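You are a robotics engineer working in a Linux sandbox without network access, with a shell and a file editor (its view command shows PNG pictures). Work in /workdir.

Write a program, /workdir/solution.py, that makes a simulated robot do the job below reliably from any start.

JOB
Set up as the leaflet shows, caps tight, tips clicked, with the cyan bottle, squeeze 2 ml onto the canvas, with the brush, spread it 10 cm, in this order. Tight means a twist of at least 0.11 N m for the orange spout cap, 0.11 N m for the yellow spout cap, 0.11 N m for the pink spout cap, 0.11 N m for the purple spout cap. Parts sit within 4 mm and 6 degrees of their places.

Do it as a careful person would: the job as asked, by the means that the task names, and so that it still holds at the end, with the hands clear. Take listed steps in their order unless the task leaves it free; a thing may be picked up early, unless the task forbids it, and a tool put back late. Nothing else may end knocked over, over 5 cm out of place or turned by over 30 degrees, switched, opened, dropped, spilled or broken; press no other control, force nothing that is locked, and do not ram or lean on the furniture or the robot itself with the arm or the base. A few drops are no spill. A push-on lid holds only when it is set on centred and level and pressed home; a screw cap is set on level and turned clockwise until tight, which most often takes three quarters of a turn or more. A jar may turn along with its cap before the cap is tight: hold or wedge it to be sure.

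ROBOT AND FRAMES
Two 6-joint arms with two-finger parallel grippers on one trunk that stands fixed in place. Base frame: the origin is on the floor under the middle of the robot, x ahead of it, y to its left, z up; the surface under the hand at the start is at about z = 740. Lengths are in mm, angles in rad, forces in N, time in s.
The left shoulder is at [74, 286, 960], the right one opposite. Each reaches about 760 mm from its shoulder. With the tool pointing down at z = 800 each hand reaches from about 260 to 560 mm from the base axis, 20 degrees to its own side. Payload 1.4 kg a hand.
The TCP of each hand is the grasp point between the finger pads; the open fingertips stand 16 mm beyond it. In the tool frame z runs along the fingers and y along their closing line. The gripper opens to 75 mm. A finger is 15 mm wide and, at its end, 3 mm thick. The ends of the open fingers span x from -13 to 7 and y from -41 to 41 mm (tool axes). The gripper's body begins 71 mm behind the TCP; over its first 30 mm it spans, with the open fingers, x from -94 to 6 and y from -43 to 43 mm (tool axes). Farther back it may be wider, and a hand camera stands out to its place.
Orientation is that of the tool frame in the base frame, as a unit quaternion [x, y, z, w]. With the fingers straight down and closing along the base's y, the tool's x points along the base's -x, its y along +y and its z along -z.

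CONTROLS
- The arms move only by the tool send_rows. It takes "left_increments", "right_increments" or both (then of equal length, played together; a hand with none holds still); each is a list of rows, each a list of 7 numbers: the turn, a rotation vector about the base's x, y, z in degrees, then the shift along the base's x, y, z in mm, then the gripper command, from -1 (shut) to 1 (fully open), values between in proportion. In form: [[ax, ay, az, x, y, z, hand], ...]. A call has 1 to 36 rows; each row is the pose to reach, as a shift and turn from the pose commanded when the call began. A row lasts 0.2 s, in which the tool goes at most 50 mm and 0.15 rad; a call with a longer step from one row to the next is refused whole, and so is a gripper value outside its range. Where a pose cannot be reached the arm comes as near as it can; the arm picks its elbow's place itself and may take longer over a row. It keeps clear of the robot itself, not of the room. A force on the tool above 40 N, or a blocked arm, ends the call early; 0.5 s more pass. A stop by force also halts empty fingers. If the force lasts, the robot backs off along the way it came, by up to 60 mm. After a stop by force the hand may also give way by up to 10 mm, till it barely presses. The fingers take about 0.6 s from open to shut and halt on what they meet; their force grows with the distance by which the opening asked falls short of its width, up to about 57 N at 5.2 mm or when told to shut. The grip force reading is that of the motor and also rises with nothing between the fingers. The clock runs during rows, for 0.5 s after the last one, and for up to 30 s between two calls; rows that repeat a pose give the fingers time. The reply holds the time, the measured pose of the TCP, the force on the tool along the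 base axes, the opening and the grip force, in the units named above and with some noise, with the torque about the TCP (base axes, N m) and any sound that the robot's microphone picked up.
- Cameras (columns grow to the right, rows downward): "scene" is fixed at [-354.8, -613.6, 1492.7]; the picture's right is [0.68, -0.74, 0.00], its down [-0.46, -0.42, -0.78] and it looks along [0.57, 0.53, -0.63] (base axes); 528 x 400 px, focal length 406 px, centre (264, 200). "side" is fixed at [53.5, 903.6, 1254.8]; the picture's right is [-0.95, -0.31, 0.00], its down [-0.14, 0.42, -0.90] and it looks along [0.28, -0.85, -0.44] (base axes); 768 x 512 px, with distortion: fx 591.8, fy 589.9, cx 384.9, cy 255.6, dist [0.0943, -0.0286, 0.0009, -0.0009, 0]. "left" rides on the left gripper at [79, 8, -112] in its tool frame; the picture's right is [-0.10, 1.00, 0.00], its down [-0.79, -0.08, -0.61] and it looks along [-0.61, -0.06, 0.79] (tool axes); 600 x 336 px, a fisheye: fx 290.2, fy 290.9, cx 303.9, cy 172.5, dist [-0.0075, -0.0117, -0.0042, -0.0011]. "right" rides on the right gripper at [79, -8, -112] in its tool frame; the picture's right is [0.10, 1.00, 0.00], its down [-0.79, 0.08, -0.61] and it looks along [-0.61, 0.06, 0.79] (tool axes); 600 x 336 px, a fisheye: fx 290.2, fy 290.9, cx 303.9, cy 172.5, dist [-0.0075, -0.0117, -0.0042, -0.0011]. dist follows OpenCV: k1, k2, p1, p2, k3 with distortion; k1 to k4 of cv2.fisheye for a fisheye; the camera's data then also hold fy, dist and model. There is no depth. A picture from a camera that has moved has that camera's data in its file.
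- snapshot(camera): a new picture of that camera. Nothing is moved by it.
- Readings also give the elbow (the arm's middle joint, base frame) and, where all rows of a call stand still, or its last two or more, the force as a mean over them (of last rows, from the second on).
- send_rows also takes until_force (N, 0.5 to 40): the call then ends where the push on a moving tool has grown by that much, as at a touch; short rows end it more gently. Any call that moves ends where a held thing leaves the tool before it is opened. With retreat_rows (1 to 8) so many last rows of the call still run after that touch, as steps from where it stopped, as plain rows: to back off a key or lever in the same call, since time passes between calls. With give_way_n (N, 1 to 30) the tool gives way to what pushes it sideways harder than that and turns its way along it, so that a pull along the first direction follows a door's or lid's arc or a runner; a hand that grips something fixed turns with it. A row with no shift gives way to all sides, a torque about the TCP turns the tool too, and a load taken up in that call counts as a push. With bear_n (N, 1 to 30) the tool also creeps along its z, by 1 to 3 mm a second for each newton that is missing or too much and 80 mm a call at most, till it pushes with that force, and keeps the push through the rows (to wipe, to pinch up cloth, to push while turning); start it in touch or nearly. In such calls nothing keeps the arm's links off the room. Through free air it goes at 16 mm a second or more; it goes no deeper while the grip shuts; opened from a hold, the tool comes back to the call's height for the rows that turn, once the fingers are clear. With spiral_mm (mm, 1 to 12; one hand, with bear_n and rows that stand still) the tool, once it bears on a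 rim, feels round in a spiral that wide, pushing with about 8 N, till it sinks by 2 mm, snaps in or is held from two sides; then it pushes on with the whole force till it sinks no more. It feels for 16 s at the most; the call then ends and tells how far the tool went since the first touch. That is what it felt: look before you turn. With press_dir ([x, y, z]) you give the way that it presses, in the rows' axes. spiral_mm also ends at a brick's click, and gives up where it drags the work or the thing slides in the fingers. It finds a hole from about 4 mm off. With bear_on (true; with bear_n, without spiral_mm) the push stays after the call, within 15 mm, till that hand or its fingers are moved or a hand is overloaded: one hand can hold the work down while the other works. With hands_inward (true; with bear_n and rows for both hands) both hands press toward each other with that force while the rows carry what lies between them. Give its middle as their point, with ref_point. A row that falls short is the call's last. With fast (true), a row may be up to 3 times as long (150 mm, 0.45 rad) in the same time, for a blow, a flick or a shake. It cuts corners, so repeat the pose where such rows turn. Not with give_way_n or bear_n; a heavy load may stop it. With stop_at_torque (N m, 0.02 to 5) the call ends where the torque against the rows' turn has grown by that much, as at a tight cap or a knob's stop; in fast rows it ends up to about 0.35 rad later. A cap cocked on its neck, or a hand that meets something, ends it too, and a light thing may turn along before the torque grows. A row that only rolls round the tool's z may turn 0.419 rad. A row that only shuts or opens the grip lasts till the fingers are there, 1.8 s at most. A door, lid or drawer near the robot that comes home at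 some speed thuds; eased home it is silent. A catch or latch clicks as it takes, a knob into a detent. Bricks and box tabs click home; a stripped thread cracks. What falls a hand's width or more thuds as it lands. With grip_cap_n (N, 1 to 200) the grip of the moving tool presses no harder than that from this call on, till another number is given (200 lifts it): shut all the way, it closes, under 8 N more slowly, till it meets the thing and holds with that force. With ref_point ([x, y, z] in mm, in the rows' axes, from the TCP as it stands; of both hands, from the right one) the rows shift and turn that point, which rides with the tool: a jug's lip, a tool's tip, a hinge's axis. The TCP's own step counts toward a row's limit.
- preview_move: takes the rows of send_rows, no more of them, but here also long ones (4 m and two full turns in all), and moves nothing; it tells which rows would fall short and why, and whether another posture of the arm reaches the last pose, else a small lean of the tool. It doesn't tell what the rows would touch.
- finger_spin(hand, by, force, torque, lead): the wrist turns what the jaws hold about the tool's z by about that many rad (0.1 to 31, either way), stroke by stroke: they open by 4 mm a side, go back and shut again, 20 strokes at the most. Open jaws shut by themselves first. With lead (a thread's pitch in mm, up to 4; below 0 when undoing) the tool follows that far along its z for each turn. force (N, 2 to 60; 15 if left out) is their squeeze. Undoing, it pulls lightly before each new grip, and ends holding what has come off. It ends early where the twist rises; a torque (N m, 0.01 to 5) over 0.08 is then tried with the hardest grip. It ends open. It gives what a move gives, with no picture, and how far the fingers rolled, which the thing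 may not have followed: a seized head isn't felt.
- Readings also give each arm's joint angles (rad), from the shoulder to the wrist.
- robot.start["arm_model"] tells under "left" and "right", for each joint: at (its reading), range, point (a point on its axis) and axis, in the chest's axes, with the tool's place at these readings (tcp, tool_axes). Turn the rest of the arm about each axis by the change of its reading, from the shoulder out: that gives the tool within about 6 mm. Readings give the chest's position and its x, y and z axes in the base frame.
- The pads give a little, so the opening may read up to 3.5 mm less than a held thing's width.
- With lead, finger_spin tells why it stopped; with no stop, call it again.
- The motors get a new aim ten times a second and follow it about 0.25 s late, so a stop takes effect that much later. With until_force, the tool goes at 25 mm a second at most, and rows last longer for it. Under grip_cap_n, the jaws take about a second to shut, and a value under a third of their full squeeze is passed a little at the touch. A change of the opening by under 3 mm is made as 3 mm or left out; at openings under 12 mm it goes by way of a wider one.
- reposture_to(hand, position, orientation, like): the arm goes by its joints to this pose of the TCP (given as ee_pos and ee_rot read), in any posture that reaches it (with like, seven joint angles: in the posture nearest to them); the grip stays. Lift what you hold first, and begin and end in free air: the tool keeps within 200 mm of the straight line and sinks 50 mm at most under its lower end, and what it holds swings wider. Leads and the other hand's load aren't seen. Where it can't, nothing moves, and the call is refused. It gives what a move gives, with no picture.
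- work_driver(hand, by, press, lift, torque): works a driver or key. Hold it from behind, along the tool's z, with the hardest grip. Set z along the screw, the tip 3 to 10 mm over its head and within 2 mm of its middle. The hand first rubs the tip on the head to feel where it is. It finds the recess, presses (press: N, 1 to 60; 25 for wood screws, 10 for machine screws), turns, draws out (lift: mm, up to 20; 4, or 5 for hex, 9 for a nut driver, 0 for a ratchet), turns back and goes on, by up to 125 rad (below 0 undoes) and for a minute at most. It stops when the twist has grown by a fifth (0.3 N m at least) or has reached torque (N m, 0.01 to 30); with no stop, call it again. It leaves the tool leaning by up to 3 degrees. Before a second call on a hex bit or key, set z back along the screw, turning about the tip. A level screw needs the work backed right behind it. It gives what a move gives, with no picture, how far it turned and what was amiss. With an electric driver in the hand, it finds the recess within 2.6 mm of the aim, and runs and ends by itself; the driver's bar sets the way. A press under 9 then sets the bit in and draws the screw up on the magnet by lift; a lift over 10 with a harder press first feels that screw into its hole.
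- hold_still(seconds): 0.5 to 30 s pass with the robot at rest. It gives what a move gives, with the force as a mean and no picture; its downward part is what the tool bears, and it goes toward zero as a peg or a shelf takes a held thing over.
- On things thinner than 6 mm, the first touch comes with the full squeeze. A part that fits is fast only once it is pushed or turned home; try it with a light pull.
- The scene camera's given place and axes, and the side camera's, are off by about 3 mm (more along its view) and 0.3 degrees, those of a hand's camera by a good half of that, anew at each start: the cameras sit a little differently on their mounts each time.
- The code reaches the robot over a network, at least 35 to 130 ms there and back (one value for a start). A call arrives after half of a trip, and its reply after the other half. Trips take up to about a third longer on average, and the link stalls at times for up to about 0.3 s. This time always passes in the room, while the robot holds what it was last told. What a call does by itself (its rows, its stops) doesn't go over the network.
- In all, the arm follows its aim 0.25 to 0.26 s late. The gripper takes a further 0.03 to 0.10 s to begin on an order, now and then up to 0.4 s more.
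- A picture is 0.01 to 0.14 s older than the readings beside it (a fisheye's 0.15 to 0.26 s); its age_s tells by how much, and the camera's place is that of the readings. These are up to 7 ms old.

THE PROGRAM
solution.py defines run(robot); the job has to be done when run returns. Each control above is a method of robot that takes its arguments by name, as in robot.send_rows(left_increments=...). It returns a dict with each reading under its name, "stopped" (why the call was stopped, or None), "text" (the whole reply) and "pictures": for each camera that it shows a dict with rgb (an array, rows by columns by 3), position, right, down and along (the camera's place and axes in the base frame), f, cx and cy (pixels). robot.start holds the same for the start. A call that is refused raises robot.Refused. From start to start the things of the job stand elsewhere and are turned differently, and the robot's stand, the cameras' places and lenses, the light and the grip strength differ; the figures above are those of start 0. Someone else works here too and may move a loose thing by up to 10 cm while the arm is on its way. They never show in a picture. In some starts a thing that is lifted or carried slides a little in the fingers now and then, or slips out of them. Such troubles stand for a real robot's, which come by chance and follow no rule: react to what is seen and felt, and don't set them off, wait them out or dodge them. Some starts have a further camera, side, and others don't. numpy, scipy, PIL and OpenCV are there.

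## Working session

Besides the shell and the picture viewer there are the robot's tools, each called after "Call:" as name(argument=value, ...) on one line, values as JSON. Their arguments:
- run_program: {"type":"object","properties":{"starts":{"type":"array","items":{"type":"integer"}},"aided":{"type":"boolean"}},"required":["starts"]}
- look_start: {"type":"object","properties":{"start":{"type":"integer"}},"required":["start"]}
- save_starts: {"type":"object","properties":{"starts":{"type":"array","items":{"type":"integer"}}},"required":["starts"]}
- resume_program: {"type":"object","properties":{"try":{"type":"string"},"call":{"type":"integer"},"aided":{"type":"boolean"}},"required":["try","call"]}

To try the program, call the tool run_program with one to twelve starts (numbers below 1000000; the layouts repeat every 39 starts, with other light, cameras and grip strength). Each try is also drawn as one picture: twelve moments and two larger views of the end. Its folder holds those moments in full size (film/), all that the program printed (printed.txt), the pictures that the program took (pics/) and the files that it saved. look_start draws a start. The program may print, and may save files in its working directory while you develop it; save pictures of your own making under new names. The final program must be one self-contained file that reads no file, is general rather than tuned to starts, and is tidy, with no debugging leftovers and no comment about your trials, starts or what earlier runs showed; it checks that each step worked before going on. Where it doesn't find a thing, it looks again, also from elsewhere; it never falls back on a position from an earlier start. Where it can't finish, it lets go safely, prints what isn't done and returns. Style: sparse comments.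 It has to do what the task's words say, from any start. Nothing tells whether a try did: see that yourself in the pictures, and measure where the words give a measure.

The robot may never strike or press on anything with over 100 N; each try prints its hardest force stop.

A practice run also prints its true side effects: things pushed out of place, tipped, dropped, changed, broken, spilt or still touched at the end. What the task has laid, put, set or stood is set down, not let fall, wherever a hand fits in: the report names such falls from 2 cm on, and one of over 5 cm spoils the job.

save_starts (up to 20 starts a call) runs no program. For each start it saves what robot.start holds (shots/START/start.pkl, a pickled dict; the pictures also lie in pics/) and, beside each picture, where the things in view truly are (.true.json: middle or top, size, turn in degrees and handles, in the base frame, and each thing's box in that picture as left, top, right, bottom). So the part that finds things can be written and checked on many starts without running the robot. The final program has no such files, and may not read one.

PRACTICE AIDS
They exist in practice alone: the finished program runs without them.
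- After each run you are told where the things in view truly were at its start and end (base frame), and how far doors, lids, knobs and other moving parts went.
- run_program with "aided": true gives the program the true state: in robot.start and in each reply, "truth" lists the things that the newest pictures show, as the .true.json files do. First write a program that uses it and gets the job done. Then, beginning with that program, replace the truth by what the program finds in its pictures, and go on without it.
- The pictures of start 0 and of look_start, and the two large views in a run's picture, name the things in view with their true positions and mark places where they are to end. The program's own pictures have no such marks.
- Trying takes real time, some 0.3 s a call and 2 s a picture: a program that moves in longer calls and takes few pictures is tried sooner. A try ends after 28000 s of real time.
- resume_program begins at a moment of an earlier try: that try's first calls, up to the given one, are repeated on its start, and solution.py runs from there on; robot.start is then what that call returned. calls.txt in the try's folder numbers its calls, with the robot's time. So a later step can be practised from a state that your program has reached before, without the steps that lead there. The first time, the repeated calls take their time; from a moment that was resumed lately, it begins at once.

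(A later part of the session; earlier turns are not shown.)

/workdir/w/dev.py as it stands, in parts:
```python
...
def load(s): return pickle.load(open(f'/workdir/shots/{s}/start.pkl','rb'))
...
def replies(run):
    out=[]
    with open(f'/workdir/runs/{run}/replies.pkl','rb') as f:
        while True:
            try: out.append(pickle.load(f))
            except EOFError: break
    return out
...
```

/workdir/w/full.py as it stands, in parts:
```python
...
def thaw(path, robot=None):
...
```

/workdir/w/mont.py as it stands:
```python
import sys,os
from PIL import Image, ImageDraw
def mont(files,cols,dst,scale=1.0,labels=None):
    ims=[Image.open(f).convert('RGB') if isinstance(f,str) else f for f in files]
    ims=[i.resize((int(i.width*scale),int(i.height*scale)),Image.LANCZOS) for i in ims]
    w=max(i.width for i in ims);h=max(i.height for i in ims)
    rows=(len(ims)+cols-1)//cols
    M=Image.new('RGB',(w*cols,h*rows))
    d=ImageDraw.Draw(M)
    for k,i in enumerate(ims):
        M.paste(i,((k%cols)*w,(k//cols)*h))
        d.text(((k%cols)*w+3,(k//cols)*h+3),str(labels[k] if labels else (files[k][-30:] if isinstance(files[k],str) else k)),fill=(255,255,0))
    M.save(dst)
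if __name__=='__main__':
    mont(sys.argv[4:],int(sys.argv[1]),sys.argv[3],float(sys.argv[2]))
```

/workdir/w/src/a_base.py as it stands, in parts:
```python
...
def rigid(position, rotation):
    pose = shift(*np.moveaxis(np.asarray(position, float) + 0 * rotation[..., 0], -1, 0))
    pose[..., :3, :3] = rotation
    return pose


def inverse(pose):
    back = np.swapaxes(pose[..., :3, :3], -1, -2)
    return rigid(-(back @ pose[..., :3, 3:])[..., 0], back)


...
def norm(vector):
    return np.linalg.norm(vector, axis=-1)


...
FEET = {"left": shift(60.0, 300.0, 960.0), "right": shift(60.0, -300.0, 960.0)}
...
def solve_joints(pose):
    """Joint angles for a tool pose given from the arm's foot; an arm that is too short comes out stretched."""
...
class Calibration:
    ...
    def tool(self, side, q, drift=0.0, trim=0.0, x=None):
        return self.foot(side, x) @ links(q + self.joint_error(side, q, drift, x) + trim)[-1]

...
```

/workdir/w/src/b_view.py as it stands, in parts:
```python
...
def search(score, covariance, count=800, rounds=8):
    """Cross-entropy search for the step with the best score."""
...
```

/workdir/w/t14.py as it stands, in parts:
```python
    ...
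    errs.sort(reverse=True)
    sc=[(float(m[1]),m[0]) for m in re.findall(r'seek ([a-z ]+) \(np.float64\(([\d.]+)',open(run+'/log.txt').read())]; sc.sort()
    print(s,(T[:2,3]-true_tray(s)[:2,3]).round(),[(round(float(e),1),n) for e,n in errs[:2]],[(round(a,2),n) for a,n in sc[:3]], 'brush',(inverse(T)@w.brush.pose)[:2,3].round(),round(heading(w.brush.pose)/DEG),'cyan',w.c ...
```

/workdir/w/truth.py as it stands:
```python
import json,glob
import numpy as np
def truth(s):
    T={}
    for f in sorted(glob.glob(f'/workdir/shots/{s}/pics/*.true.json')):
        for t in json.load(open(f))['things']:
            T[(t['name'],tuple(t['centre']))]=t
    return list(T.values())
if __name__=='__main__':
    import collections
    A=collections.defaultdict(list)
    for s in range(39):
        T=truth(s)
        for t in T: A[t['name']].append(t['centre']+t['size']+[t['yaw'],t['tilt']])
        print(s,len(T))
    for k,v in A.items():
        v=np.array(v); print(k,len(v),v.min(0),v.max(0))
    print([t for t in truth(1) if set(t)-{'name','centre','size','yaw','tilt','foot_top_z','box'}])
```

View /workdir/runs/025_start14/film.png

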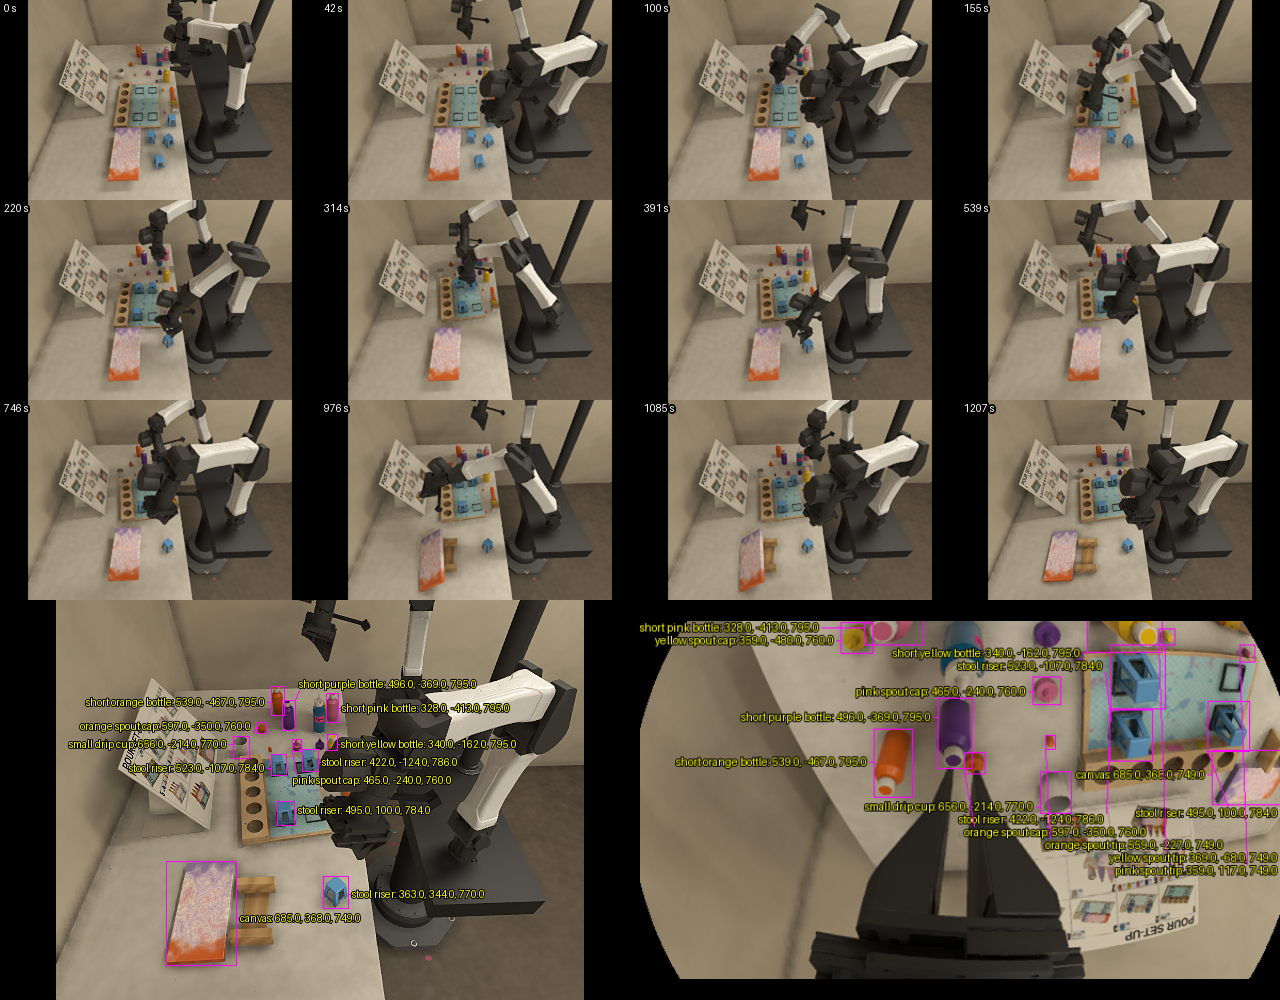

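```bash
cd /workdir/runs; awk '/STEP riser 3/{p=1} /STEP riser 4/{p=0} p' 025_start14/log.txt | grep -v "stops so far: [0-9]*'\]\|   gauge\|viewpoints\| tray " | sed -E 's/ c[0-9]+\]/]/; s/ F \[.*T \[[^]]*\]//; s/np.float64//g; s/lag \[[^]]*\] //' | cut -c1-190 | head -90
```

```text
[67 t167] STEP riser 3
[67 t167] plan riser 1.23 left direct 31.00
[68 t172]   sent l miss [-0.9  0.  -2.3] gap 50.20 gf 0.10  
[69 t172] refit riser 0.93 107.00 [ 0.64 -0.09 -0.03 -0.    0.    0.2 ] [0.47 0.32]
[70 t176]   sent l miss [0.6 0.4 1.2] gap 50.20 gf 0.10  
[70 t176] settle [ 0.63  0.43  1.22 -1.58 -0.94  0.18]
[71 t178]   sent l miss [-0.5 -0.3 -3. ] gap 50.20 gf 0.10  
[71 t178] at grasp [-0.6  -0.36 -0.94] | TRUE [445.0, 292.0, 770.0] yaw 169.0 tilt 0 [455.26 287.13 739.94]
[72 t179]   sent l miss [-0.7  0.2 -2.6] gap 35.50 gf 22.20 {'grip_cap_n': 25.0} 
[73 t179]   seen [ 1.3   1.08 -0.34 -0.05  4.09  0.03]
[74 t181]   sent l miss [ 1.  -0.2  2.9] gap 35.50 gf 22.40  
[75 t185]   sent r miss [-2.3 -1.   0.5] gap 9.30 gf 0.00  
[76 t192]   sent l miss [-0.7  0.3 -4.1] gap 35.50 gf 22.90  
[77 t196]   sent r miss [-1.   1.  -2.5] gap 9.30 gf 0.00  
[79 t196]   own? riser 2.69 [-0.2  -0.18  1.44  0.1  -1.03 -0.07] [0.74 0.17 0.57 0.18 1.48 0.26] 
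[79 t196]   both? riser 0.00 [ 0.59  0.73  1.73  0.11  0.65 -0.  ] 
[79 t196] measured riser ((0.8246218392878403), (162.0)) [440.16 -58.93 785.22] lean 0.50 | TRUE [438.0, -54.0, 816.0] yaw 180.0 tilt 1
[80 t200]   sent l miss [ 0.3  2.2 -5.3] gap 0.00 gf 0.10  stopped in row 6 (left hand): the held thing left the tool; the commanded pose is now the measured one
[81 t202]   sent l miss [ 0.5 -0.1 -0. ] gap 0.00 gf 0.00  
[81 t202] TROUBLE the riser slipped from the fingers
[82 t207]   sent l miss [-2.4 -0.6  0.8] gap 0.00 gf 0.00  
[83 t211]   sent r miss [-0.9  0.7 -0.7] gap 9.30 gf 0.10  
[84 t211] seek riser None
[84 t211] seek riser None
[85 t211] seek riser None
[85 t211] seek riser None
[86 t211] seek riser None
[86 t211] seek riser None
[87 t215]   sent l miss [-0.4 -1.7 -0.6] gap 9.90 gf 0.00  
[88 t215] seek riser None
[88 t215] seek riser None
[88 t215] plan riser 1.36 left direct 31.00
[89 t220]   sent l miss [-1.   1.6  1.4] gap 49.00 gf 0.00  
[90 t220] refit riser 0.92 107.00 [-0.25 -0.08 -0.08  0.01  0.    0.45] [0.46 0.39]
[90 t220] seek riser None
[91 t225]   sent l miss [ 0.9 -0.3  1.1] gap 49.00 gf 0.10  
[91 t225] settle [ 0.88 -0.29  1.1  -0.57 -6.61  4.89]
[92 t226]   sent l miss [-1.1  0.4 -1.3] gap 49.00 gf 0.00  
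[92 t226] at grasp [-1.22  0.33  0.78] | TRUE [360.0, 317.0, 770.0] yaw 128.0 tilt 0 [369.47 313.73 739.93]
[93 t228]   sent l miss [-1.3  0.1 -0.8] gap 35.50 gf 23.60 {'grip_cap_n': 25.0} 
[94 t228]   seen [ 0.27  1.48  0.29 -0.36  1.97  0.28]
[95 t230]   sent l miss [0.9 0.3 1.9] gap 35.50 gf 24.20  
[96 t234]   sent r miss [-1.8  1.9 -1.4] gap 9.30 gf 0.00  
[97 t239]   sent l miss [ -8.  -16.4 -11.6] gap 35.50 gf 24.00  
[98 t243]   sent r miss [-1.8  1.8 -5.4] gap 9.30 gf 0.20  
[100 t243]   own? riser 3.23 [ 0.88 -0.07 -0.19  0.14  2.47  0.02] [0.97 0.17 0.49 0.2  1.11 0.28] 
[100 t243]   both? riser -0.00 [ 0.51  1.66 -0.51 -0.38  1.2   0.25] 
[100 t243] measured riser ((0.6393776479605082), (148.0)) [448.88 -38.3  795.82] lean 3.10 | TRUE [448.0, -33.0, 825.0] yaw 91.0 tilt 4
[101 t248]   sent l miss [ -8.3 -22.2  -4.9] gap 35.50 gf 23.70  
[101 t248] settle [ -8.28 -22.19  -4.9  -76.84  19.01 -28.02]
[103 t248]   own? riser 0.38 [ 0.14 -0.21 -0.47  0.05 -0.09  0.12] [0.93 0.2  0.45 0.19 1.69 0.27] 
[103 t248]   both? riser 0.01 [-0.44  1.35  1.06 -0.34  0.6   0.34] 
[103 t248] measured riser ((0.5290497560531665), (156.0)) [444.4  -37.92 771.1 ] lean 1.89 | TRUE [444.0, -30.0, 801.0] yaw 92.0 tilt 2
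[103 t248] lined up [ 8.95 39.25  4.62]
[104 t253]   sent l miss [ -7.8 -24.3  -4.4] gap 35.50 gf 24.00  
[104 t253] settle [ -7.84 -24.32  -4.43 -79.87  17.68 -28.09]
[106 t253]   own? riser 0.10 [ 0.1  -0.16 -0.13  0.08 -0.09  0.06] [0.92 0.21 1.21 0.24 2.58 0.26] 
[106 t253]   both? riser 0.01 [ 0.15  1.36 -0.43 -0.33  0.8   0.35] 
[106 t253] measured riser ((0.5605176864131804), (155.0)) [441.   -52.43 771.31] lean 2.77 | TRUE [442.0, -45.0, 801.0] yaw 93.0 tilt 3
[106 t253] lined up [ 7.57 39.09  4.87]
[107 t256]   sent l miss [ -7.6 -26.2  -4.8] gap 35.50 gf 23.80  
[107 t256]   TEXT ['left hand out of reach, approached as far as the arm can: row 6 (row 6: the arm would meet the other arm; short by 9.0 mm and 0.035 rad)']
[107 t256] settle [ -7.63 -26.22  -4.79 -79.76  12.96 -16.26]
[109 t256]   own? riser 0.29 [-0.12 -0.25 -0.18  0.15 -0.62  0.08] [0.91 0.21 0.62 0.21 1.87 0.27] 
[109 t256]   both? riser 0.01 [ 0.33  1.28 -0.29 -0.36  1.    0.38] 
[109 t256] measured riser ((0.5601051317107293), (155.0)) [440.16 -65.25 771.05] lean 2.89 | TRUE [442.0, -57.0, 801.0] yaw 94.0 tilt 3
[109 t256] lined up [ 6.96 39.18  4.61]
[110 t258]   sent l miss [ -7.7 -38.8  -4.4] gap 35.50 gf 24.30  
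[110 t258]   TEXT ['left hand out of reach, approached as far as the arm can: row 2 (row 2: the arm would meet the other arm; short by 4.0 mm and 0.0 rad)']
[110 t258] settle [ -7.73 -38.81  -4.4  -80.87   8.74   8.96]
[112 t258]   own? riser 0.43 [ 0.01 -0.44 -0.05  0.13 -0.4   0.05] [0.91 0.21 0.55 0.21 1.77 0.27] 
[112 t258]   both? riser -0.01 [ 0.13  1.26  0.03 -0.32  1.09  0.39] 
[112 t258] measured riser ((0.5779807001921782), (157.0)) [441.37 -64.35 771.04] lean 2.89 | TRUE [441.0, -57.0, 801.0] yaw 94.0 tilt 3
[112 t258] lined up [ 6.68 38.8   4.6 ]
[113 t264]   sent l miss [ -9.4 -40.2 -18.6] gap 35.50 gf 23.70  
[113 t264]   TEXT ['left hand out of reach, approached as far as the arm can: row 21 (row 21: the arm would meet the other arm; short by 5.0 mm and 0.017 rad)']
[113 t264] entered 0 [ 9.48 40.16 16.64]
[114 t265]   sent l miss [ -9.6 -40.1  -4.2] gap 35.50 gf 23.80  
[114 t265]   TEXT ['left hand out of reach, approached as far as the arm can: row 2 (row 2: the arm would meet the other arm; short by 5.0 mm and 0.0 rad)']
[115 t269]   sent l miss [-11.5 -41.5  -1.2] gap 35.50 gf 24.20  
[115 t269] settle [-11.44 -41.53  -1.16 -16.66 -44.27   9.23]
[117 t269]   own? riser 0.88 [ 0.13 -0.54 -0.58  0.06 -0.69  0.03] [0.9  0.21 0.72 0.22 1.98 0.28] 
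[117 t269]   both? riser 0.01 [-0.26  1.29  0.36 -0.42  0.64  0.25] 
[117 t269] measured riser ((0.5851468557043921), (158.0)) [443.01 -65.33 768.09] lean 6.10 | TRUE [444.0, -56.0, 798.0] yaw 94.0 tilt 6
[117 t269] lined up [11.2  42.34  1.7 ]
[118 t273]   sent l miss [-11.6 -40.2  -1.4] gap 35.50 gf 24.10  
[118 t273] settle [-11.6  -40.25  -1.45 -15.7  -41.41   6.88]
[120 t273]   own? riser 1.01 [ 0.18 -0.54 -0.59  0.02 -0.64  0.07] [0.88 0.21 0.65 0.22 1.91 0.29] 
[120 t273]   both? riser 0.01 [ 0.2   1.03  0.   -0.33  0.8   0.34] 
[120 t273] measured riser ((0.5909483006483391), (158.0)) [441.67 -68.42 768.01] lean 6.22 | TRUE [444.0, -58.0, 798.0] yaw 94.0 tilt 6
```

```bash
cd /workdir/runs; cat > /workdir/w/lg.sh <<'E'
#!/bin/bash
# lg.sh run from to [n] [extra exclusion]
awk -v a="$2" -v b="$3" '{c=substr($1,2)+0} c>=a && c<=b' /workdir/runs/$1/log.txt | grep -v "TEXT \['stops so far: [0-9]*'\]\|   gauge\|viewpoints\|\] tray \|\] view \|seek .* None\|SAVED${5:+\|$5}" | sed -E 's/ c[0-9]+\]/]/; s/ F \[.*T \[[^]]*\]//; s/np.float64//g; s/lag \[[^]]*\] //; s/([0-9]\.[0-9]{2})[0-9]+/\1/g; s/  +/ /g' | cut -c1-170 | head -${4:-60}
E
chmod +x /workdir/w/lg.sh; /workdir/w/lg.sh 025_start20 26 75 70 "sent\|settle"
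```

```text
[26 t48] seek canvas (0.96, array([553.77, 428.83, 789.95]))
[26 t48] seek brush (0.86, array([314.09, 14.93, 740.33]))
[26 t48] seek riser (0.81, array([321.73, 222.56, 740.01]))
[26 t48] seek riser (0.73, array([321.27, 556.31, 740.07]))
[26 t48] seek riser (0.7, array([409.63, 406.56, 740.03]))
[26 t48] seek riser (0.78, array([412.56, 532.33, 740.05]))
[26 t48] seek cyan bottle (0.92, array([ 382.13, -279.73, 740.27]))
[26 t48] seek orange bottle (0.79, array([ 364.9 , -392.92, 739.92]))
[26 t48] seek yellow bottle (0.8, array([ 443.43, -349.54, 739.94]))
[26 t48] seek pink bottle (0.89, array([ 402.05, -147.83, 739.91]))
[26 t48] seek purple bottle (0.9, array([ 649.06, -304.43, 740.02]))
[26 t48] seek drip cup (0.58, array([ 656.42, -408.8 , 740. ]))
[26 t48] seek orange cap (0.87, array([ 604.83, -179.6 , 740. ]))
[26 t48] seek yellow cap (0.85, array([ 324.79, -164.92, 739.85]))
[26 t48] seek pink cap (0.86, array([ 532.92, -319.31, 739.97]))
[26 t48] seek purple cap (0.85, array([ 486.08, -139.93, 739.99]))
[26 t48] seek orange tip (0.74, array([ 469.1 , -260.47, 740.05]))
[26 t48] seek yellow tip (0.91, array([ 576.77, -134.55, 740.05]))
[26 t48] seek pink tip (0.88, array([ 325.26, -276.62, 739.97]))
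[26 t48] seek purple tip (0.83, array([ 463.43, -214.33, 740.08]))
[26 t48] canvas (array([553.77, 428.83, 789.95]), (-0.40))
[26 t48] brush (array([314.09, 14.93, 740.33]), (85.98))
[26 t48] riser (array([321.73, 222.56, 740.01]), (8.13))
[26 t48] riser (array([321.27, 556.31, 740.07]), (6.84))
[26 t48] riser (array([409.63, 406.56, 740.03]), (27.87))
[26 t48] riser (array([412.56, 532.33, 740.05]), (32.82))
[26 t48] cyan bottle (array([ 382.13, -279.73, 740.27]), (-4.04e-05))
[26 t48] orange bottle (array([ 364.9 , -392.92, 739.92]), (4.94e-05))
[26 t48] yellow bottle (array([ 443.43, -349.54, 739.94]), (-1.66e-06))
[26 t48] pink bottle (array([ 402.05, -147.83, 739.91]), (5.81e-05))
[26 t48] purple bottle (array([ 649.06, -304.43, 740.02]), (8.86e-06))
[26 t48] drip cup (array([ 656.42, -408.8 , 740. ]), (-3.75e-06))
[26 t48] orange cap (array([ 604.83, -179.6 , 740. ]), (-1.06e-05))
[26 t48] yellow cap (array([ 324.79, -164.92, 739.85]), (2.00e-07))
[26 t48] pink cap (array([ 532.92, -319.31, 739.97]), (1.67e-05))
[26 t48] purple cap (array([ 486.08, -139.93, 739.99]), (2.38e-06))
[26 t48] orange tip (array([ 469.1 , -260.47, 740.05]), (3.80e-06))
[26 t48] yellow tip (array([ 576.77, -134.55, 740.05]), (1.82e-06))
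[26 t48] pink tip (array([ 325.26, -276.62, 739.97]), (5.74e-06))
[26 t48] purple tip (array([ 463.43, -214.33, 740.08]), (6.14e-06))
[26 t48] left [ 0.6 0.1 0.55 1.08 -3.53 0.87 0. 0.04 0. 0.27 0.71 0. 0.11 0.02 -0. 0. 0.03 0. 1.2 1.5 -1.12 0.14 -0.79 0. 0.22 0.64 -2.06 -0.17 -0.15 -0.11]
[26 t48] right [-0.4 0.3 0.56 1.1 -0.05 -2.71 0. 0.04 0. 0.25 0.75 0. 0.11 0.02 0. -0. 0.03 0. -1.47 -1.85 -2.57 0. -0.93 -0. 0.3 -0.15 -0.6 -0.04 -0.04 -0. ]
[26 t48] STEP riser 1
[26 t48] plan riser 1.27 left direct 37.00
[28 t82] refit riser 0.88 99.00 [ 0.27 -0.83 -0.13 0.01 0.01 0.22] [0.83 0.76]
[30 t88] at grasp [-1.23 -0.24 -0.47] | TRUE [418.0, 537.0, 770.0] yaw 122.0 tilt 0 [412.82 531.5 739.92]
[32 t89] seen [-0.23 0.3 1.29 -0.17 1.26 0.3 ]
[37 t103] own? riser 418.01 [ 5.53 -0.05 1.9 0.14 15.22 -0.08] [0.81 0.17 0.46 0.21 0.54 0.27] SLID
[37 t103] both? riser 0.04 [ -4.01 0.21 -0.59 -0.3 -12.91 0.32] 
[37 t103] measured riser ((0.75), (174.0)) [509.03 -10.61 783.91] lean 16.09 | TRUE [522.0, -5.0, 818.0] yaw 89.0 tilt 0
[40 t111] own? riser 126.23 [ 5.24 0.4 1.99 -0.41 14.29 -0.29] [1.25 0.19 0.28 0.21 1.43 0.29] SLID
[40 t111] both? riser 0.08 [ -4.91 -0.22 -1. -0.09 -14.07 0.02] 
[40 t111] measured riser ((0.66), (180.0)) [506.6 -13.64 761.24] lean 19.91 | TRUE [515.0, -6.0, 801.0] yaw 89.0 tilt 13
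[40 t111] lined up [15.41 0.23 1.22]
[43 t119] own? riser 6.15 [ 1.23 0.02 -0.85 -0.38 2.27 -0.72] [1.11 0.18 0.25 0.2 0.98 0.3 ] 
[43 t119] both? riser 0.11 [ -5.55 -0.24 -1.21 -0.22 -14.18 0.51] 
[43 t119] measured riser ((0.63), (190.0)) [508.73 -14.16 766.37] lean 5.63 | TRUE [506.0, -7.0, 805.0] yaw 88.0 tilt 28
[43 t119] lined up [-0.47 -0.35 0.26]
[44 t127] entered 0 [0.67 1.77 1.24]
[45 t128] down [-0.88 0.48 0.27 -0.14 0.1 -0.13]
[49 t130] PLACED riser 0.78 182.00 [3.51 1.71 2.04] 6.05 | TRUE [522.0, -5.0, 788.0] yaw 87.0 tilt 11
[49 t130] TROUBLE the riser does not sit in its place
[52 t140] refit riser 0.65 94.00 [-1.1 -0.79 0.02 -0. -0. -0.56] [0.4 0.36]
[52 t140] plan riser 1.54 right direct 37.00
[54 t145] refit riser 0.98 80.00 [ 0.44 -0.68 0.08 -0.01 -0. -4.32] [0.66 0.28]
[56 t150] at grasp [ 0.05 -0.46 -2.52] | TRUE [522.0, -5.0, 788.0] yaw 87.0 tilt 11 [515.05 -11.19 755.85]
[58 t152] seen [-3.34 -0.37 0.69 0.54 -2.56 -0.74]
[63 t159] own? riser 1.30 [-0.91 0.12 1.38 -0.09 -1.12 -0.06] [0.88 0.17 0.4 0.18 1.2 0.28] 
[63 t159] both? riser -0.00 [ -5.85 -0.24 2.34 0.24 -10.3 -0.99] 
[63 t159] measured riser ((0.81), (162.0)) [514.11 -12.34 779.19] lean 1.52 | TRUE [519.0, -5.0, 811.0] yaw 92.0 tilt 10
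```

```bash
cd /workdir/w; cat > slides.py <<'E'
import re,sys,glob,numpy as np
H={'riser':30,'bottle':55,'cap':20,'tip':9.3,'cup':30,'canvas':8.6}
num=r'-?\d+\.?\d*(?:e-?\d+)?'
for f in sorted(glob.glob(f'/workdir/runs/{sys.argv[1]}_start*/log.txt')):
    out=[];flag='';first=False
    for l in open(f):
        if 'at grasp' in l: first=True; tainted=False
        if 'SLID' in l: flag+=' '+l.split()[3]+re.search(r'\[([^\]]*)\]',l[l.index('?'):]).group(0)
        if ' measured ' in l and 'TRUE' in l:
            name=re.search(r'measured (.*?) \(',l).group(1); kind=name.split()[-1]
            if name=='cyan bottle': flag=''; continue
            mine=np.array(re.findall(num,re.search(r'\)\) \[([^\]]*)\]',l).group(1)),float); lean=float(re.search(r'lean (\S+)',l).group(1))
            true=np.array(re.findall(num,re.search(r'TRUE \[([^\]]*)\]',l).group(1)),float); tilt=float(l.split('tilt')[-1].replace('None','0'))
            dz=true[2]-mine[2]-H[kind]
            if kind!='canvas' and (flag or first and (abs(dz)>3 or abs(tilt-lean)>3.5 or tilt>4.5)): out.append(f"  {l.split()[0]} {name} {'first' if first else ''} dz {dz:.1f} lean {lean:.0f} tilt {tilt:.0f} {flag}")
            flag='';first=False
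    print(f.split('/')[3]); print('\n'.join(re.sub(' +',' ',o) for o in out[:14]))
E
python slides.py 025
```

```text
025_start13
 [40 riser dz 0.9 lean 6 tilt 5 own?[ 2.25 -0.1 0.81 -0.13 6.29 0.06]
 [385 orange tip first dz 0.2 lean 1 tilt 1 own?[ 1.35 -0.27 -5.84 0.03 -5.96 0.02]
 [485 pink tip dz 1.5 lean 1 tilt 4 both?[ 2.19 -0.33 -4.66 0.08 -1.19 -0.07]
 [575 drip cup first dz 0.2 lean 0 tilt 0 own?[ -3.35 0.12 0.81 0.06 -38.59 0.05]
025_start14

025_start16
 [185 orange bottle first dz -0.3 lean 1 tilt 1 own?[-4.72 1.03 12.2 -0.05 -4.73 0.1 ]
 [487 orange tip dz 1.2 lean 20 tilt 1 own?[ 0.54 -0.14 2.76 0.01 19.07 -0.05]
 [596 orange tip dz 2.0 lean 18 tilt 0 own?[-1.21 -0.31 5.92 0.09 17.87 -0.16]
 [750 yellow tip dz 0.7 lean 15 tilt 0 own?[-0.34 -0.22 4.38 0.07 17.55 0. ]
 [879 yellow tip dz 1.8 lean 20 tilt 0 own?[ 0.29 0.1 3.53 -0.06 19.32 -0.02]
025_start17
 [37 riser first dz 3.4 lean 9 tilt 1 own?[ 3.31 -0.21 -0.15 0.12 9.5 -0.16]
 [60 riser first dz 1.7 lean 1 tilt 9 
 [83 riser first dz 2.2 lean 1 tilt 9 
 [112 riser first dz 1.3 lean 1 tilt 9 
 [139 riser first dz 1.6 lean 1 tilt 9 
 [184 riser first dz 1.2 lean 1 tilt 0 own?[ 2.09 -0.13 0.21 0.01 5.99 0.01]
 [511 yellow cap first dz 1.3 lean 3 tilt 0 own?[ 2.24 0.07 -1.45 -0.14 5.3 0.15]
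 [866 drip cup first dz -0.9 lean 0 tilt 0 own?[-0.51 0.09 3.65 0.01 12.65 -0.05]
025_start18
 [261 orange cap dz 0.8 lean 14 tilt 1 own?[ -1.21 -0.11 0.89 -0.25 -14.9 0.21]
 [265 orange cap dz -0.7 lean 11 tilt 14 own?[ 0.37 0.18 -0.51 -0.01 11.58 0.02]
025_start19

025_start20
 [37 riser first dz 4.1 lean 16 tilt 0 own?[ 5.53 -0.05 1.9 0.14 15.22 -0.08]
 [40 riser dz 9.8 lean 20 tilt 13 own?[ 5.24 0.4 1.99 -0.41 14.29 -0.29]
 [63 riser first dz 1.8 lean 2 tilt 10 
 [86 riser first dz 0.9 lean 1 tilt 10 
 [114 riser first dz 1.7 lean 2 tilt 9 
 [142 riser first dz 1.5 lean 2 tilt 9 
 [478 yellow cap dz 1.1 lean 5 tilt 1 own?[ 2.89 0.41 -2.86 -0.23 -4.25 0.21]
 [486 yellow cap dz 0.6 lean 4 tilt 6 own?[-3.66 -0.41 4.55 0.09 3.25 -0.21]
 [565 pink cap dz 1.2 lean 7 tilt 1 own?[ 3.87 0.44 -3.95 0.01 -5.67 -0.03]
 [568 pink cap dz 0.3 lean 6 tilt 8 own?[ 5.83 0.42 -7.19 0.27 -4.09 -0.31] both?[-6.71 -0.48 7.56 -0.02 10.81 0.08]
 [576 pink cap dz 1.1 lean 2 tilt 1 own?[-7.03 -0.81 8.61 0.03 5.55 -0.07]
 [727 orange tip first dz 0.3 lean 0 tilt 1 own?[ 2.01 0.26 -2.57 -0.14 -9.13 0.05] own?[-1.91 -0.03 1.64 0.17 6.91 -0.12]
025_start21
 [229 purple bottle dz -0.4 lean 0 tilt 0 own?[-1.52 0.68 8.59 -0.21 -5.35 0.21]
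 [317 yellow cap dz 0.7 lean 15 tilt 0 own?[ 3.29 0.59 -4.66 0.02 -11.27 -0.03]
025_start22
 [244 orange cap dz -0.1 lean 3 tilt 0 own?[-4.31 0.28 4.38 -0.19 -8.47 0.19]
 [294 yellow cap dz 1.1 lean 15 tilt 0 own?[ 3.6 -0.38 -4.27 -0.02 -10.21 0.12]
 [298 yellow cap dz -0.3 lean 9 tilt 15 own?[-2.74 0.45 2.38 -0.14 7.09 0.17]
 [374 pink cap dz 0.9 lean 8 tilt 0 own?[ 3.34 -0.22 -3.13 -0.14 -6.56 0.06]
 [543 yellow tip dz 1.2 lean 12 tilt 1 own?[-0.6 -0.17 3.98 -0.04 12.43 0.06]
 [639 yellow tip first dz 1.0 lean 10 tilt 1 own?[-0.28 -0.17 3.31 -0.04 12.7 0.02]
 [662 pink tip first dz 1.3 lean 10 tilt 0 own?[-1.86 0.21 6.5 -0. 11.5 0.02] both?[ 2.67 -0.16 -6.3 0.02 -0.7 0.02]
025_start24
 [78 riser first dz 0.4 lean 2 tilt 0 own?[-1.51 0.04 -0.54 -0.17 -5.18 0.18]
 [229 orange cap dz 1.7 lean 10 tilt 0 own?[ 4.43 0.76 -4.5 0.16 -5.67 -0.01]
 [233 orange cap dz -0.3 lean 7 tilt 10 own?[-3.73 -0.76 3.54 0.15 6.26 -0.09]
 [254 orange cap dz 1.5 lean 11 tilt 1 own?[ 2.63 0.65 -1.89 0.3 -8.21 -0.19]
 [258 orange cap dz -1.2 lean 9 tilt 11 own?[-2.82 -0.87 2.32 0.17 8.44 -0.16]
 [602 yellow tip first dz 4.8 lean 2 tilt 0 both?[-2.94 0.2 7.22 0.04 -1.58 -0.03]
025_start25

025_start26
 [129 riser first dz 0.2 lean 3 tilt 0 own?[ 3.16 -0.11 1.79 -0. 10.68 -0.37]
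 [391 pink cap dz 0.8 lean 2 tilt 0 own?[ 3.19 0.34 -3.39 0.03 -4.02 0. ]
 [441 purple cap dz 2.0 lean 8 tilt 1 own?[ 1.58 -0.35 -2.03 -0.35 -10.11 0.21]
```

```bash
cd /workdir/w; cat > t43.py <<'E'
from dev import *
import sys
for d in sorted(glob.glob(f'/workdir/runs/{sys.argv[1]}_start*')):
    w=thaw(d+'/state_end.pkl'); cal=w.calibration; R=[]; f=open(d+'/replies.pkl','rb')
    while True:
        try: R.append(pickle.load(f))
        except EOFError: break
    state={}; hold={}; out=[]; series={}
    for i,(name,kw,r) in enumerate(R):
        for s in FEET:
            if s+'_ee_pos' in r:
                P=rigid(r[s+'_ee_pos'],Rotation.from_quat(r[s+'_ee_rot']).as_matrix()); state[s]=cal.tool(s,solve_joints(inverse(FEET[s])@P)),r[s+'_finger_gap'],r[s+'_grip_force']
        T=r.get('truth') or []
        for s in FEET:
            P,gap,gf=state[s]
            if gf<3 or gap<3:
                if s in hold:
                    n,L=hold.pop(s)
                    if len(L)>1:
                        A=np.array([x[1] for x in L]); dz=A[:,2]-A[0,2]; tl=np.array([x[2] for x in L])
                        if np.abs(dz).max()>2.8 and 'canvas' not in n: out.append(f"  {L[0][0]} {n} dz {dz.round(0)[:12]} tilt {tl[:12]}")
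                continue
            if name=='snapshot' and T:
                t=min(T,key=lambda t:norm(np.array(t['centre'])-P[:3,3]))
                if s not in hold and norm(np.array(t['centre'])-P[:3,3])<62: hold[s]=(t['name'],[])
                if s in hold and t['name']==hold[s][0] and norm(np.array(t['centre'])-P[:3,3])<75: hold[s][1].append((i,np.array(t['centre'])-P[:3,3],t.get('tilt') or 0))
    print(d.split('/')[-1]); print('\n'.join(out))
E
python t43.py 025 2>&1 | cut -c1-170
```

```text
025_start13

025_start14

025_start16
  731 yellow spout tip dz [ 0. -1. -1.  0.  0. -0. -0.  0.  0. -1. -1.  1.] tilt [ 0  1  1  1  1  1  1  1  1  0  0 14]
  843 yellow spout tip dz [ 0. -1. -1.  0.  0. -0. -0. -0. -0. -1. -1. -0.] tilt [1 1 1 1 1 1 1 2 2 0 0 1]
025_start17

025_start18

025_start19

025_start20
  32 stool riser dz [ 0. -0. -0.  2.  2.  7.  7.] tilt [ 0  0  0 13 13 28 28]
025_start21
  219 short purple bottle dz [ 0. -1. -1. -7. -7.] tilt [0 1 1 0 0]
025_start22
  760 orange spout tip dz [  0. -24.] tilt [0 0]
025_start24

025_start25

025_start26
  564 pink spout tip dz [ 0.  0. -6. -6.] tilt [0 0 1 1]
```

```bash
cd /workdir/w; ./lg.sh 025_start21 215 236 30 "sent\|settle"; ./lg.sh 025_start26 560 585 40 "sent\|settle";  ./lg.sh 025_start24 593 615 40 "sent\|settle"
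```

```text
[215 t474] refit purple bottle 0.89 99.00 [-0.28 0.76 0.02 -0. 0. -0. ] [0.92 0.57]
[217 t480] at grasp [-1.05 -0.25 -0.27] | TRUE [415.0, -382.0, 795.0] yaw -19.0 tilt 0 [ 411.72 -388.91 740.06]
[219 t482] seen [ 2.58 0.31 -0.16 0.13 0.9 -0.12]
[226 t501] own? purple bottle 1.66 [-1.39 0.65 1.9 -0.15 -1.62 0.16] [1.31 1.28 0.65 0.77 0.78 0.3 ] 
[226 t501] both? purple bottle 0.01 [ 2.72 0.89 0.2 0.09 0.78 -0.12] 
[226 t501] measured purple bottle ((0.97), (166.0)) [553.5 24.43 799.87] lean 1.29 | TRUE [554.0, 33.0, 855.0] yaw 30.0 tilt 1
[229 t506] own? purple bottle 87.53 [-1.52 0.68 8.59 -0.21 -5.35 0.21] [1.49 1.46 0.69 0.92 0.93 0.3 ] SLID
[229 t506] both? purple bottle 0.01 [ 6.5 -0.46 -3.4 0.32 5.21 -0.36] 
[229 t506] measured purple bottle ((0.94), (158.0)) [558.85 24.03 775.38] lean 0.37 | TRUE [558.0, 32.0, 830.0] yaw 29.0 tilt 0
[229 t506] lined up [-0.92 -0.18 -7.96]
[230 t510] entered 0 [ 0.04 0.11 10.68]
[231 t512] down [-0.81 0.49 -1.33 -0.05 -0.08 0.17]
[235 t515] PLACED purple bottle 0.86 177.00 [-0.34 0.39 0.4 ] 0.44 | TRUE [559.0, 32.0, 809.0] yaw 29.0 tilt 0
[235 t515] STEP orange cap
[235 t515] plan orange cap 8.57 right [ 287.74 -145.69] 24.00
[562 t1253] own? purple tip 12.79 [-0.86 -0.51 3.84 0.05 8.85 0.05] [2.74 1.75 0.77 1.61 2.8 0.3 ] 
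[562 t1253] both? purple tip -0.01 [-0.89 0.19 -0.1 -0.07 3.77 -0.02] 
[562 t1253] measured purple tip ((0.80), (49.0)) [551.26 38.99 908.9 ] lean 0.39 
[565 t1258] own? purple tip 14.98 [ 0.73 -0.24 1.41 0. 11.24 0.02] [2.87 1.82 0.83 1.61 2.83 0.3 ] 
[565 t1258] both? purple tip 0.00 [ 0.12 0.17 0.15 0.01 5.45 -0.02] 
[565 t1258] measured purple tip ((0.81), (41.0)) [550.8 40.42 890.73] lean 0.38 
[565 t1258] lined up [-2.16 3.21 -5.26]
[568 t1262] own? purple tip 15.58 [-0.56 -0.53 3.4 0.07 9.91 0.02] [2.74 1.77 0.76 1.5 2.58 0.3 ] 
[568 t1262] both? purple tip -0.01 [-0.57 0.14 0.13 -0.05 5.65 0.03] 
[568 t1262] measured purple tip ((0.79), (48.0)) [552.41 37.46 897.17] lean 0.34 
[568 t1262] lined up [-0.42 1.04 1.19]
[569 t1265] slipped on 0 [ 0.13 0.43 12.59 -0.19 -0.21 0. ]
[570 t1269] pressed 14 [ 1.44 0.77 9.16 -0.47 -0.87 -0. ]
[571 t1272] TEXT ['heard: snap', 'stops so far: 3']
[571 t1272] pressed 20 [ 1.95 -0.38 0.34 -0.24 -0.28 0.15]
[572 t1273] down [ 1.63 -0.13 -0.12 -0.25 -0.44 0.09]
[576 t1276] PLACED purple tip 0.98 66.00 [0.09 0.04 0.17] 0.90 
[576 t1276] STEP drip cup
[576 t1276] plan drip cup 1.56 right direct 37.00
[578 t1280] refit drip cup 0.58 80.00 [-1.33 0.8 0.07 -0. 0.01 0. ] [0.96 0.73]
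[580 t1285] at grasp [-0.7 0.46 -1.27] | TRUE [618.0, -241.0, 770.0] yaw 47.0 tilt 0 [ 611.96 -235.92 740.11]
[582 t1287] seen [-0.1 0.01 -0.1 -0.01 0.04 0.01]
[595 t1468] refit yellow tip 1.00 47.00 [-0.37 0.04 -0.01 0. -0. -0. ] [0.96 0.38]
[597 t1474] at grasp [ 0.86 -1.05 -1.66] | TRUE [542.0, -203.0, 749.0] yaw 4.0 tilt 0 [ 537.58 -208.38 740.1 ]
[599 t1475] seen [ 1.06 -0.19 -1.69 0.01 -0.87 -0.01]
[602 t1481] own? yellow tip 6.28 [-3.82 0.48 8.65 0.01 -0.48 0.03] [2.04 1.84 1.57 3.56 4.31 0.3 ] 
[602 t1481] both? yellow tip 0.16 [-2.94 0.2 7.22 0.04 -1.58 -0.03] SLID
[602 t1481] measured yellow tip ((0.89), (23.0)) [ 358.07 -134.5 759.87] lean 1.77 | TRUE [358.0, -134.0, 774.0] yaw 54.0 tilt 0
[604 t1486] down [-1.33 -2.04 -2.28 -0.29 0.24 -0.08]
[608 t1493] refit yellow tip 1.00 27.00 [-3.4 -2.59 -0.01 0. -0. 0. ] [1.15 1.07]
[608 t1493] refit yellow tip 1.00 27.00 [-0.3 -0.19 -0. 0. -0. 0. ] [1.15 1.07]
[608 t1493] plan yellow tip 2.84 left direct 50.00
[611 t1502] refit yellow tip 1.00 52.00 [ 0.22 0.91 0. -0. -0. -0. ] [0.81 1.07]
[613 t1508] at grasp [-0.97 2.16 -0.51] | TRUE [353.0, -135.0, 749.0] yaw 55.0 tilt 0 [ 349. -138.85 739.99]
[615 t1509] seen [ 0.93 0.45 -2.62 -0.05 -3.75 0.01]
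```

```bash
cd /workdir/w; cat dumpv.py; sed -n '/^def replies/,$p' dev.py; df -h /workdir /tmp | tail -2; du -sh ../runs/025_start19; free -g | head -2
```

```text
"""replay a run with its own code and dump every view (with the world)"""
import sys,os,pickle,types,cv2
run=sys.argv[1]
M=types.ModuleType('sol'); sys.modules['sol']=M
exec(open(f'/workdir/runs/{run}/solution.py').read(),M.__dict__)
R=[]
with open(f'/workdir/runs/{run}/replies.pkl','rb') as f:
    while True:
        try: R.append(pickle.load(f))
        except EOFError: break
class Replay:
    class Refused(Exception): pass
    def __init__(self): self.start=R[0][2]; self.i=1
    def __getattr__(self,name):
        if name.startswith('__'): raise AttributeError(name)
        def call(**kw):
            n,k,r=R[self.i]; self.i+=1; assert n==name,(n,name,self.i)
            r=dict(r); r['pictures']={c:dict(p,rgb=cv2.imdecode(p['rgb'],1)) for c,p in r['pictures'].items()}
            return r
        return call
d=f'/tmp/dump/{run}'; os.makedirs(d,exist_ok=True); os.chdir(d)
M.DEV.draw=lambda *a,**k:None; M.Counting.keep=lambda *a:None
old=M.DEV.viewed
def viewed(w,v):
    old(w,v); c=v.cache; v.cache={}
    pickle.dump(dict(state=M.freeze((w,v)),calls=M.DEV.calls,n=M.DEV.n),open(f'v{M.DEV.n:03d}.pkl','wb')); v.cache=c
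M.DEV.viewed=viewed
try: M.run(Replay())
except Exception as e: print(run,'ended',repr(e))
def replies(run):
    out=[]
    with open(f'/workdir/runs/{run}/replies.pkl','rb') as f:
        while True:
            try: out.append(pickle.load(f))
            except EOFError: break
    return out
class Replay:
    class Refused(Exception): pass
    def __init__(self,run,skip=0):
        self.R=replies(run); self.start=self.R[0][2]; self.i=1+skip
    def __getattr__(self,name):
        if name.startswith('__'): raise AttributeError(name)
        def call(**kw):
            n,k,r=self.R[self.i]; self.i+=1; assert n==name,(n,name,self.i)
            r=dict(r); r['pictures']={c:dict(p,rgb=cv2.imdecode(p['rgb'],1)) for c,p in r['pictures'].items()}
            return r
        return call
import full, os
def replay_survey(run):
    os.makedirs('/tmp/rp',exist_ok=True); os.chdir('/tmp/rp'); keep=[]
    w=World(Replay(run)); DEV.surveyed=lambda w,v: keep.extend(v); w.survey(); os.chdir('/workdir/w'); return w,keep
def views_of(run,state,skip=lambda i:False):
    """all hand views of a run, placed with the calibration of a saved state"""
    w=thaw(f'/workdir/runs/{state}'); out=[]; gap={}
    for t in w.things: t.local=None
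    for i,(n,k,r) in enumerate(replies(run)):
        for s in FEET: gap[s]=r.get(s+'_finger_gap',gap.get(s))
        if n=='snapshot' and k['camera'] in FEET and not skip(i):
            s=k['camera']; p=r['pictures'][s]; p=dict(p,rgb=cv2.imdecode(p['rgb'],1))
            q=solve_joints(inverse(FEET[s])@View.stated_pose(p)@inverse(MOUNTS[s])); pose,doubt=w.calibration.expect(s,q,0*q)
            v=View(p,pose,doubt+spread(.7,.1)); v.clear&=1-v.silhouette(finger_hulls(gap[s]),3,w.calibration.mount(s)); v.white=w.white[s]; v.side=s; v.call=i; v.gap=gap[s]; v.q=q
            f=fit_camera(v,w.tray.pose); v.share=0 if f is None else f[3]
            if v.share>0.5: v.pose=f[0]
            v.cache={}; out.append(v)
    return w,out
/dev/vda        252G  7.0G   75G   9% /
/dev/vda        252G  7.0G   75G   9% /
176M	../runs/025_start19
               total        used        free      shared  buff/cache   available
Mem:               3           0           2           0           1           3
```

```bash
cd /workdir/w; ./lg.sh 025_start17 688 720 40 "settle"; ./lg.sh 025_start22 478 500 30 "settle\|sent"
```

```text
[688 t1603] sent r miss [-0.5 0.2 1. ] gap 9.50 gf 0.00 
[689 t1603] refit orange tip 0.99 34.00 [ 0.46 -0.9 -0. 0. -0. -0. ] [0.58 0.46]
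[689 t1603] plan orange tip 10.87 right [ 364. -125.22] 37.00
[690 t1608] sent r miss [-0.9 0.2 -5.9] gap 27.50 gf 0.00 
[691 t1608] refit orange tip 1.00 48.00 [ 0.07 0.19 0.04 0. 0. -0. ] [0.75 0.5 ]
[692 t1612] sent r miss [0.6 1.8 0. ] gap 27.50 gf 0.00 
[693 t1613] sent r miss [-0.8 -0.1 -7.1] gap 27.50 gf 0.10 
[693 t1613] at grasp [-0.86 -0.1 -5.09] | TRUE [647.0, -207.0, 749.0] yaw 53.0 tilt 0 [ 651.79 -214.56 740.14]
[694 t1614] sent r miss [-2.8 -1.1 -8. ] gap 0.00 gf 39.90 {'grip_cap_n': 200.0} 
[695 t1615] sent r miss [-2.8 -0.6 -7.9] gap 26.90 gf 0.10 
[696 t1617] sent r miss [2.4 0. 4.1] gap 26.90 gf 0.00 
[696 t1617] TROUBLE the fingers missed the orange tip
[697 t1620] sent r miss [-1.3 -0.8 1.6] gap 10.00 gf 0.00 
[698 t1620] seek orange tip (0.5, array([ 672.99, -222.97, 740. ]))
[699 t1620] refit orange tip 0.58 32.00 [-0.21 -0.17 0. 0. 0. -0. ] [0.85 0.62]
[699 t1620] plan orange tip 10.99 right [ 364.15 -125.27] 42.00
[700 t1626] sent r miss [-1. 0.3 -7.8] gap 26.90 gf 0.00 
[701 t1626] refit orange tip 0.42 50.00 [-4.19 0.2 -0.3 0. -0. 0. ] [0.81 0.44]
[701 t1626] refit orange tip 0.32 47.00 [ 0.28 8.05 -0.06 -0. 0. 0. ] [0.84 0.5 ]
[701 t1626] seek orange tip (0.28, array([ 673.02, -214.93, 740. ]))
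[701 t1626] TROUBLE the orange tip has been moved
[702 t1630] sent r miss [0.6 0.1 3.2] gap 10.00 gf 0.00 
[703 t1630] seek orange tip (0.49, array([ 672.96, -223.06, 740. ]))
[704 t1630] refit orange tip 0.57 32.00 [ 0.04 -0.09 0. 0. 0. -0. ] [0.86 0.61]
[704 t1630] plan orange tip 10.99 right [ 364.18 -125.4 ] 42.00
[705 t1635] sent r miss [-0. -0.9 -8.2] gap 26.90 gf 0.00 
[706 t1635] refit orange tip 0.45 50.00 [-4.36 0.28 -0.3 -0. -0. 0. ] [0.78 0.42]
[706 t1635] refit orange tip 0.31 47.00 [ 0.37 8.2 -0.03 0.01 -0.01 0. ] [0.84 0.47]
[706 t1635] seek orange tip (0.28, array([ 673.27, -214.98, 740.02]))
[706 t1635] TROUBLE the orange tip has been moved
[707 t1639] sent r miss [ 0.7 -0.3 3.8] gap 10.00 gf 0.20 
[708 t1639] seek orange tip (0.49, array([ 672.57, -223.22, 740. ]))
[709 t1639] refit orange tip 0.58 32.00 [-0.09 0.07 0. 0. 0. -0. ] [0.86 0.6 ]
[709 t1639] plan orange tip 10.99 right [ 364.05 -125.5 ] 42.00
[710 t1645] sent r miss [-1.1 -0.8 -6.9] gap 26.90 gf 0.00 
[711 t1645] refit orange tip 0.44 51.00 [-4.37 0.24 -0.3 -0. -0. 0. ] [0.77 0.41]
[711 t1645] refit orange tip 0.31 47.00 [ 0.78 8.18 -0.04 0.01 -0.01 0. ] [0.84 0.46]
[711 t1645] seek orange tip (0.27, array([ 673.32, -214.96, 740.02]))
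[711 t1645] TROUBLE the orange tip has been moved
[712 t1649] sent r miss [-1. -0.4 3. ] gap 10.00 gf 0.10 
[478 t1182] TRUTH short purple bottle [508.0, -19.0, 809.0] -154.00 0
[479 t1185] TWIST 22 0.23 [-0.05 -0.21 0.1 -0.03 -0.12 0.25] 30.70
[481 t1188] TRUTH short purple bottle [509.0, -18.0, 809.0] 166.00 0
[482 t1188] cap height 96.04
[483 t1190] STEP orange tip
[483 t1190] plan orange tip 2.96 left direct 8.00
[486 t1200] refit orange tip 0.00 47.00 [0. 0. 0. 0. 0. 0.] [1.5 1.5]
[486 t1200] refit orange tip 0.00 47.00 [ 0.02 -0.2 0.01 0. 0. 0. ] [8. 8.]
[486 t1200] TROUBLE the orange tip has been moved
[491 t1212] seek orange tip (0.84, array([184.69, -14.19, 740. ]))
[492 t1212] refit orange tip 0.96 32.00 [ 0.18 0.31 -0. 0. -0. -0. ] [0.51 0.77]
[492 t1212] plan orange tip 3.08 left direct 8.00
[495 t1222] refit orange tip 0.00 47.00 [0. 0. 0. 0. 0. 0.] [1.5 1.5]
[495 t1222] refit orange tip 0.00 47.00 [ 0.02 -0.2 0.01 0. 0. 0. ] [8. 8.]
[495 t1222] TROUBLE the orange tip has been moved
[500 t1234] seek orange tip (0.82, array([184.86, -13.89, 740. ]))
```

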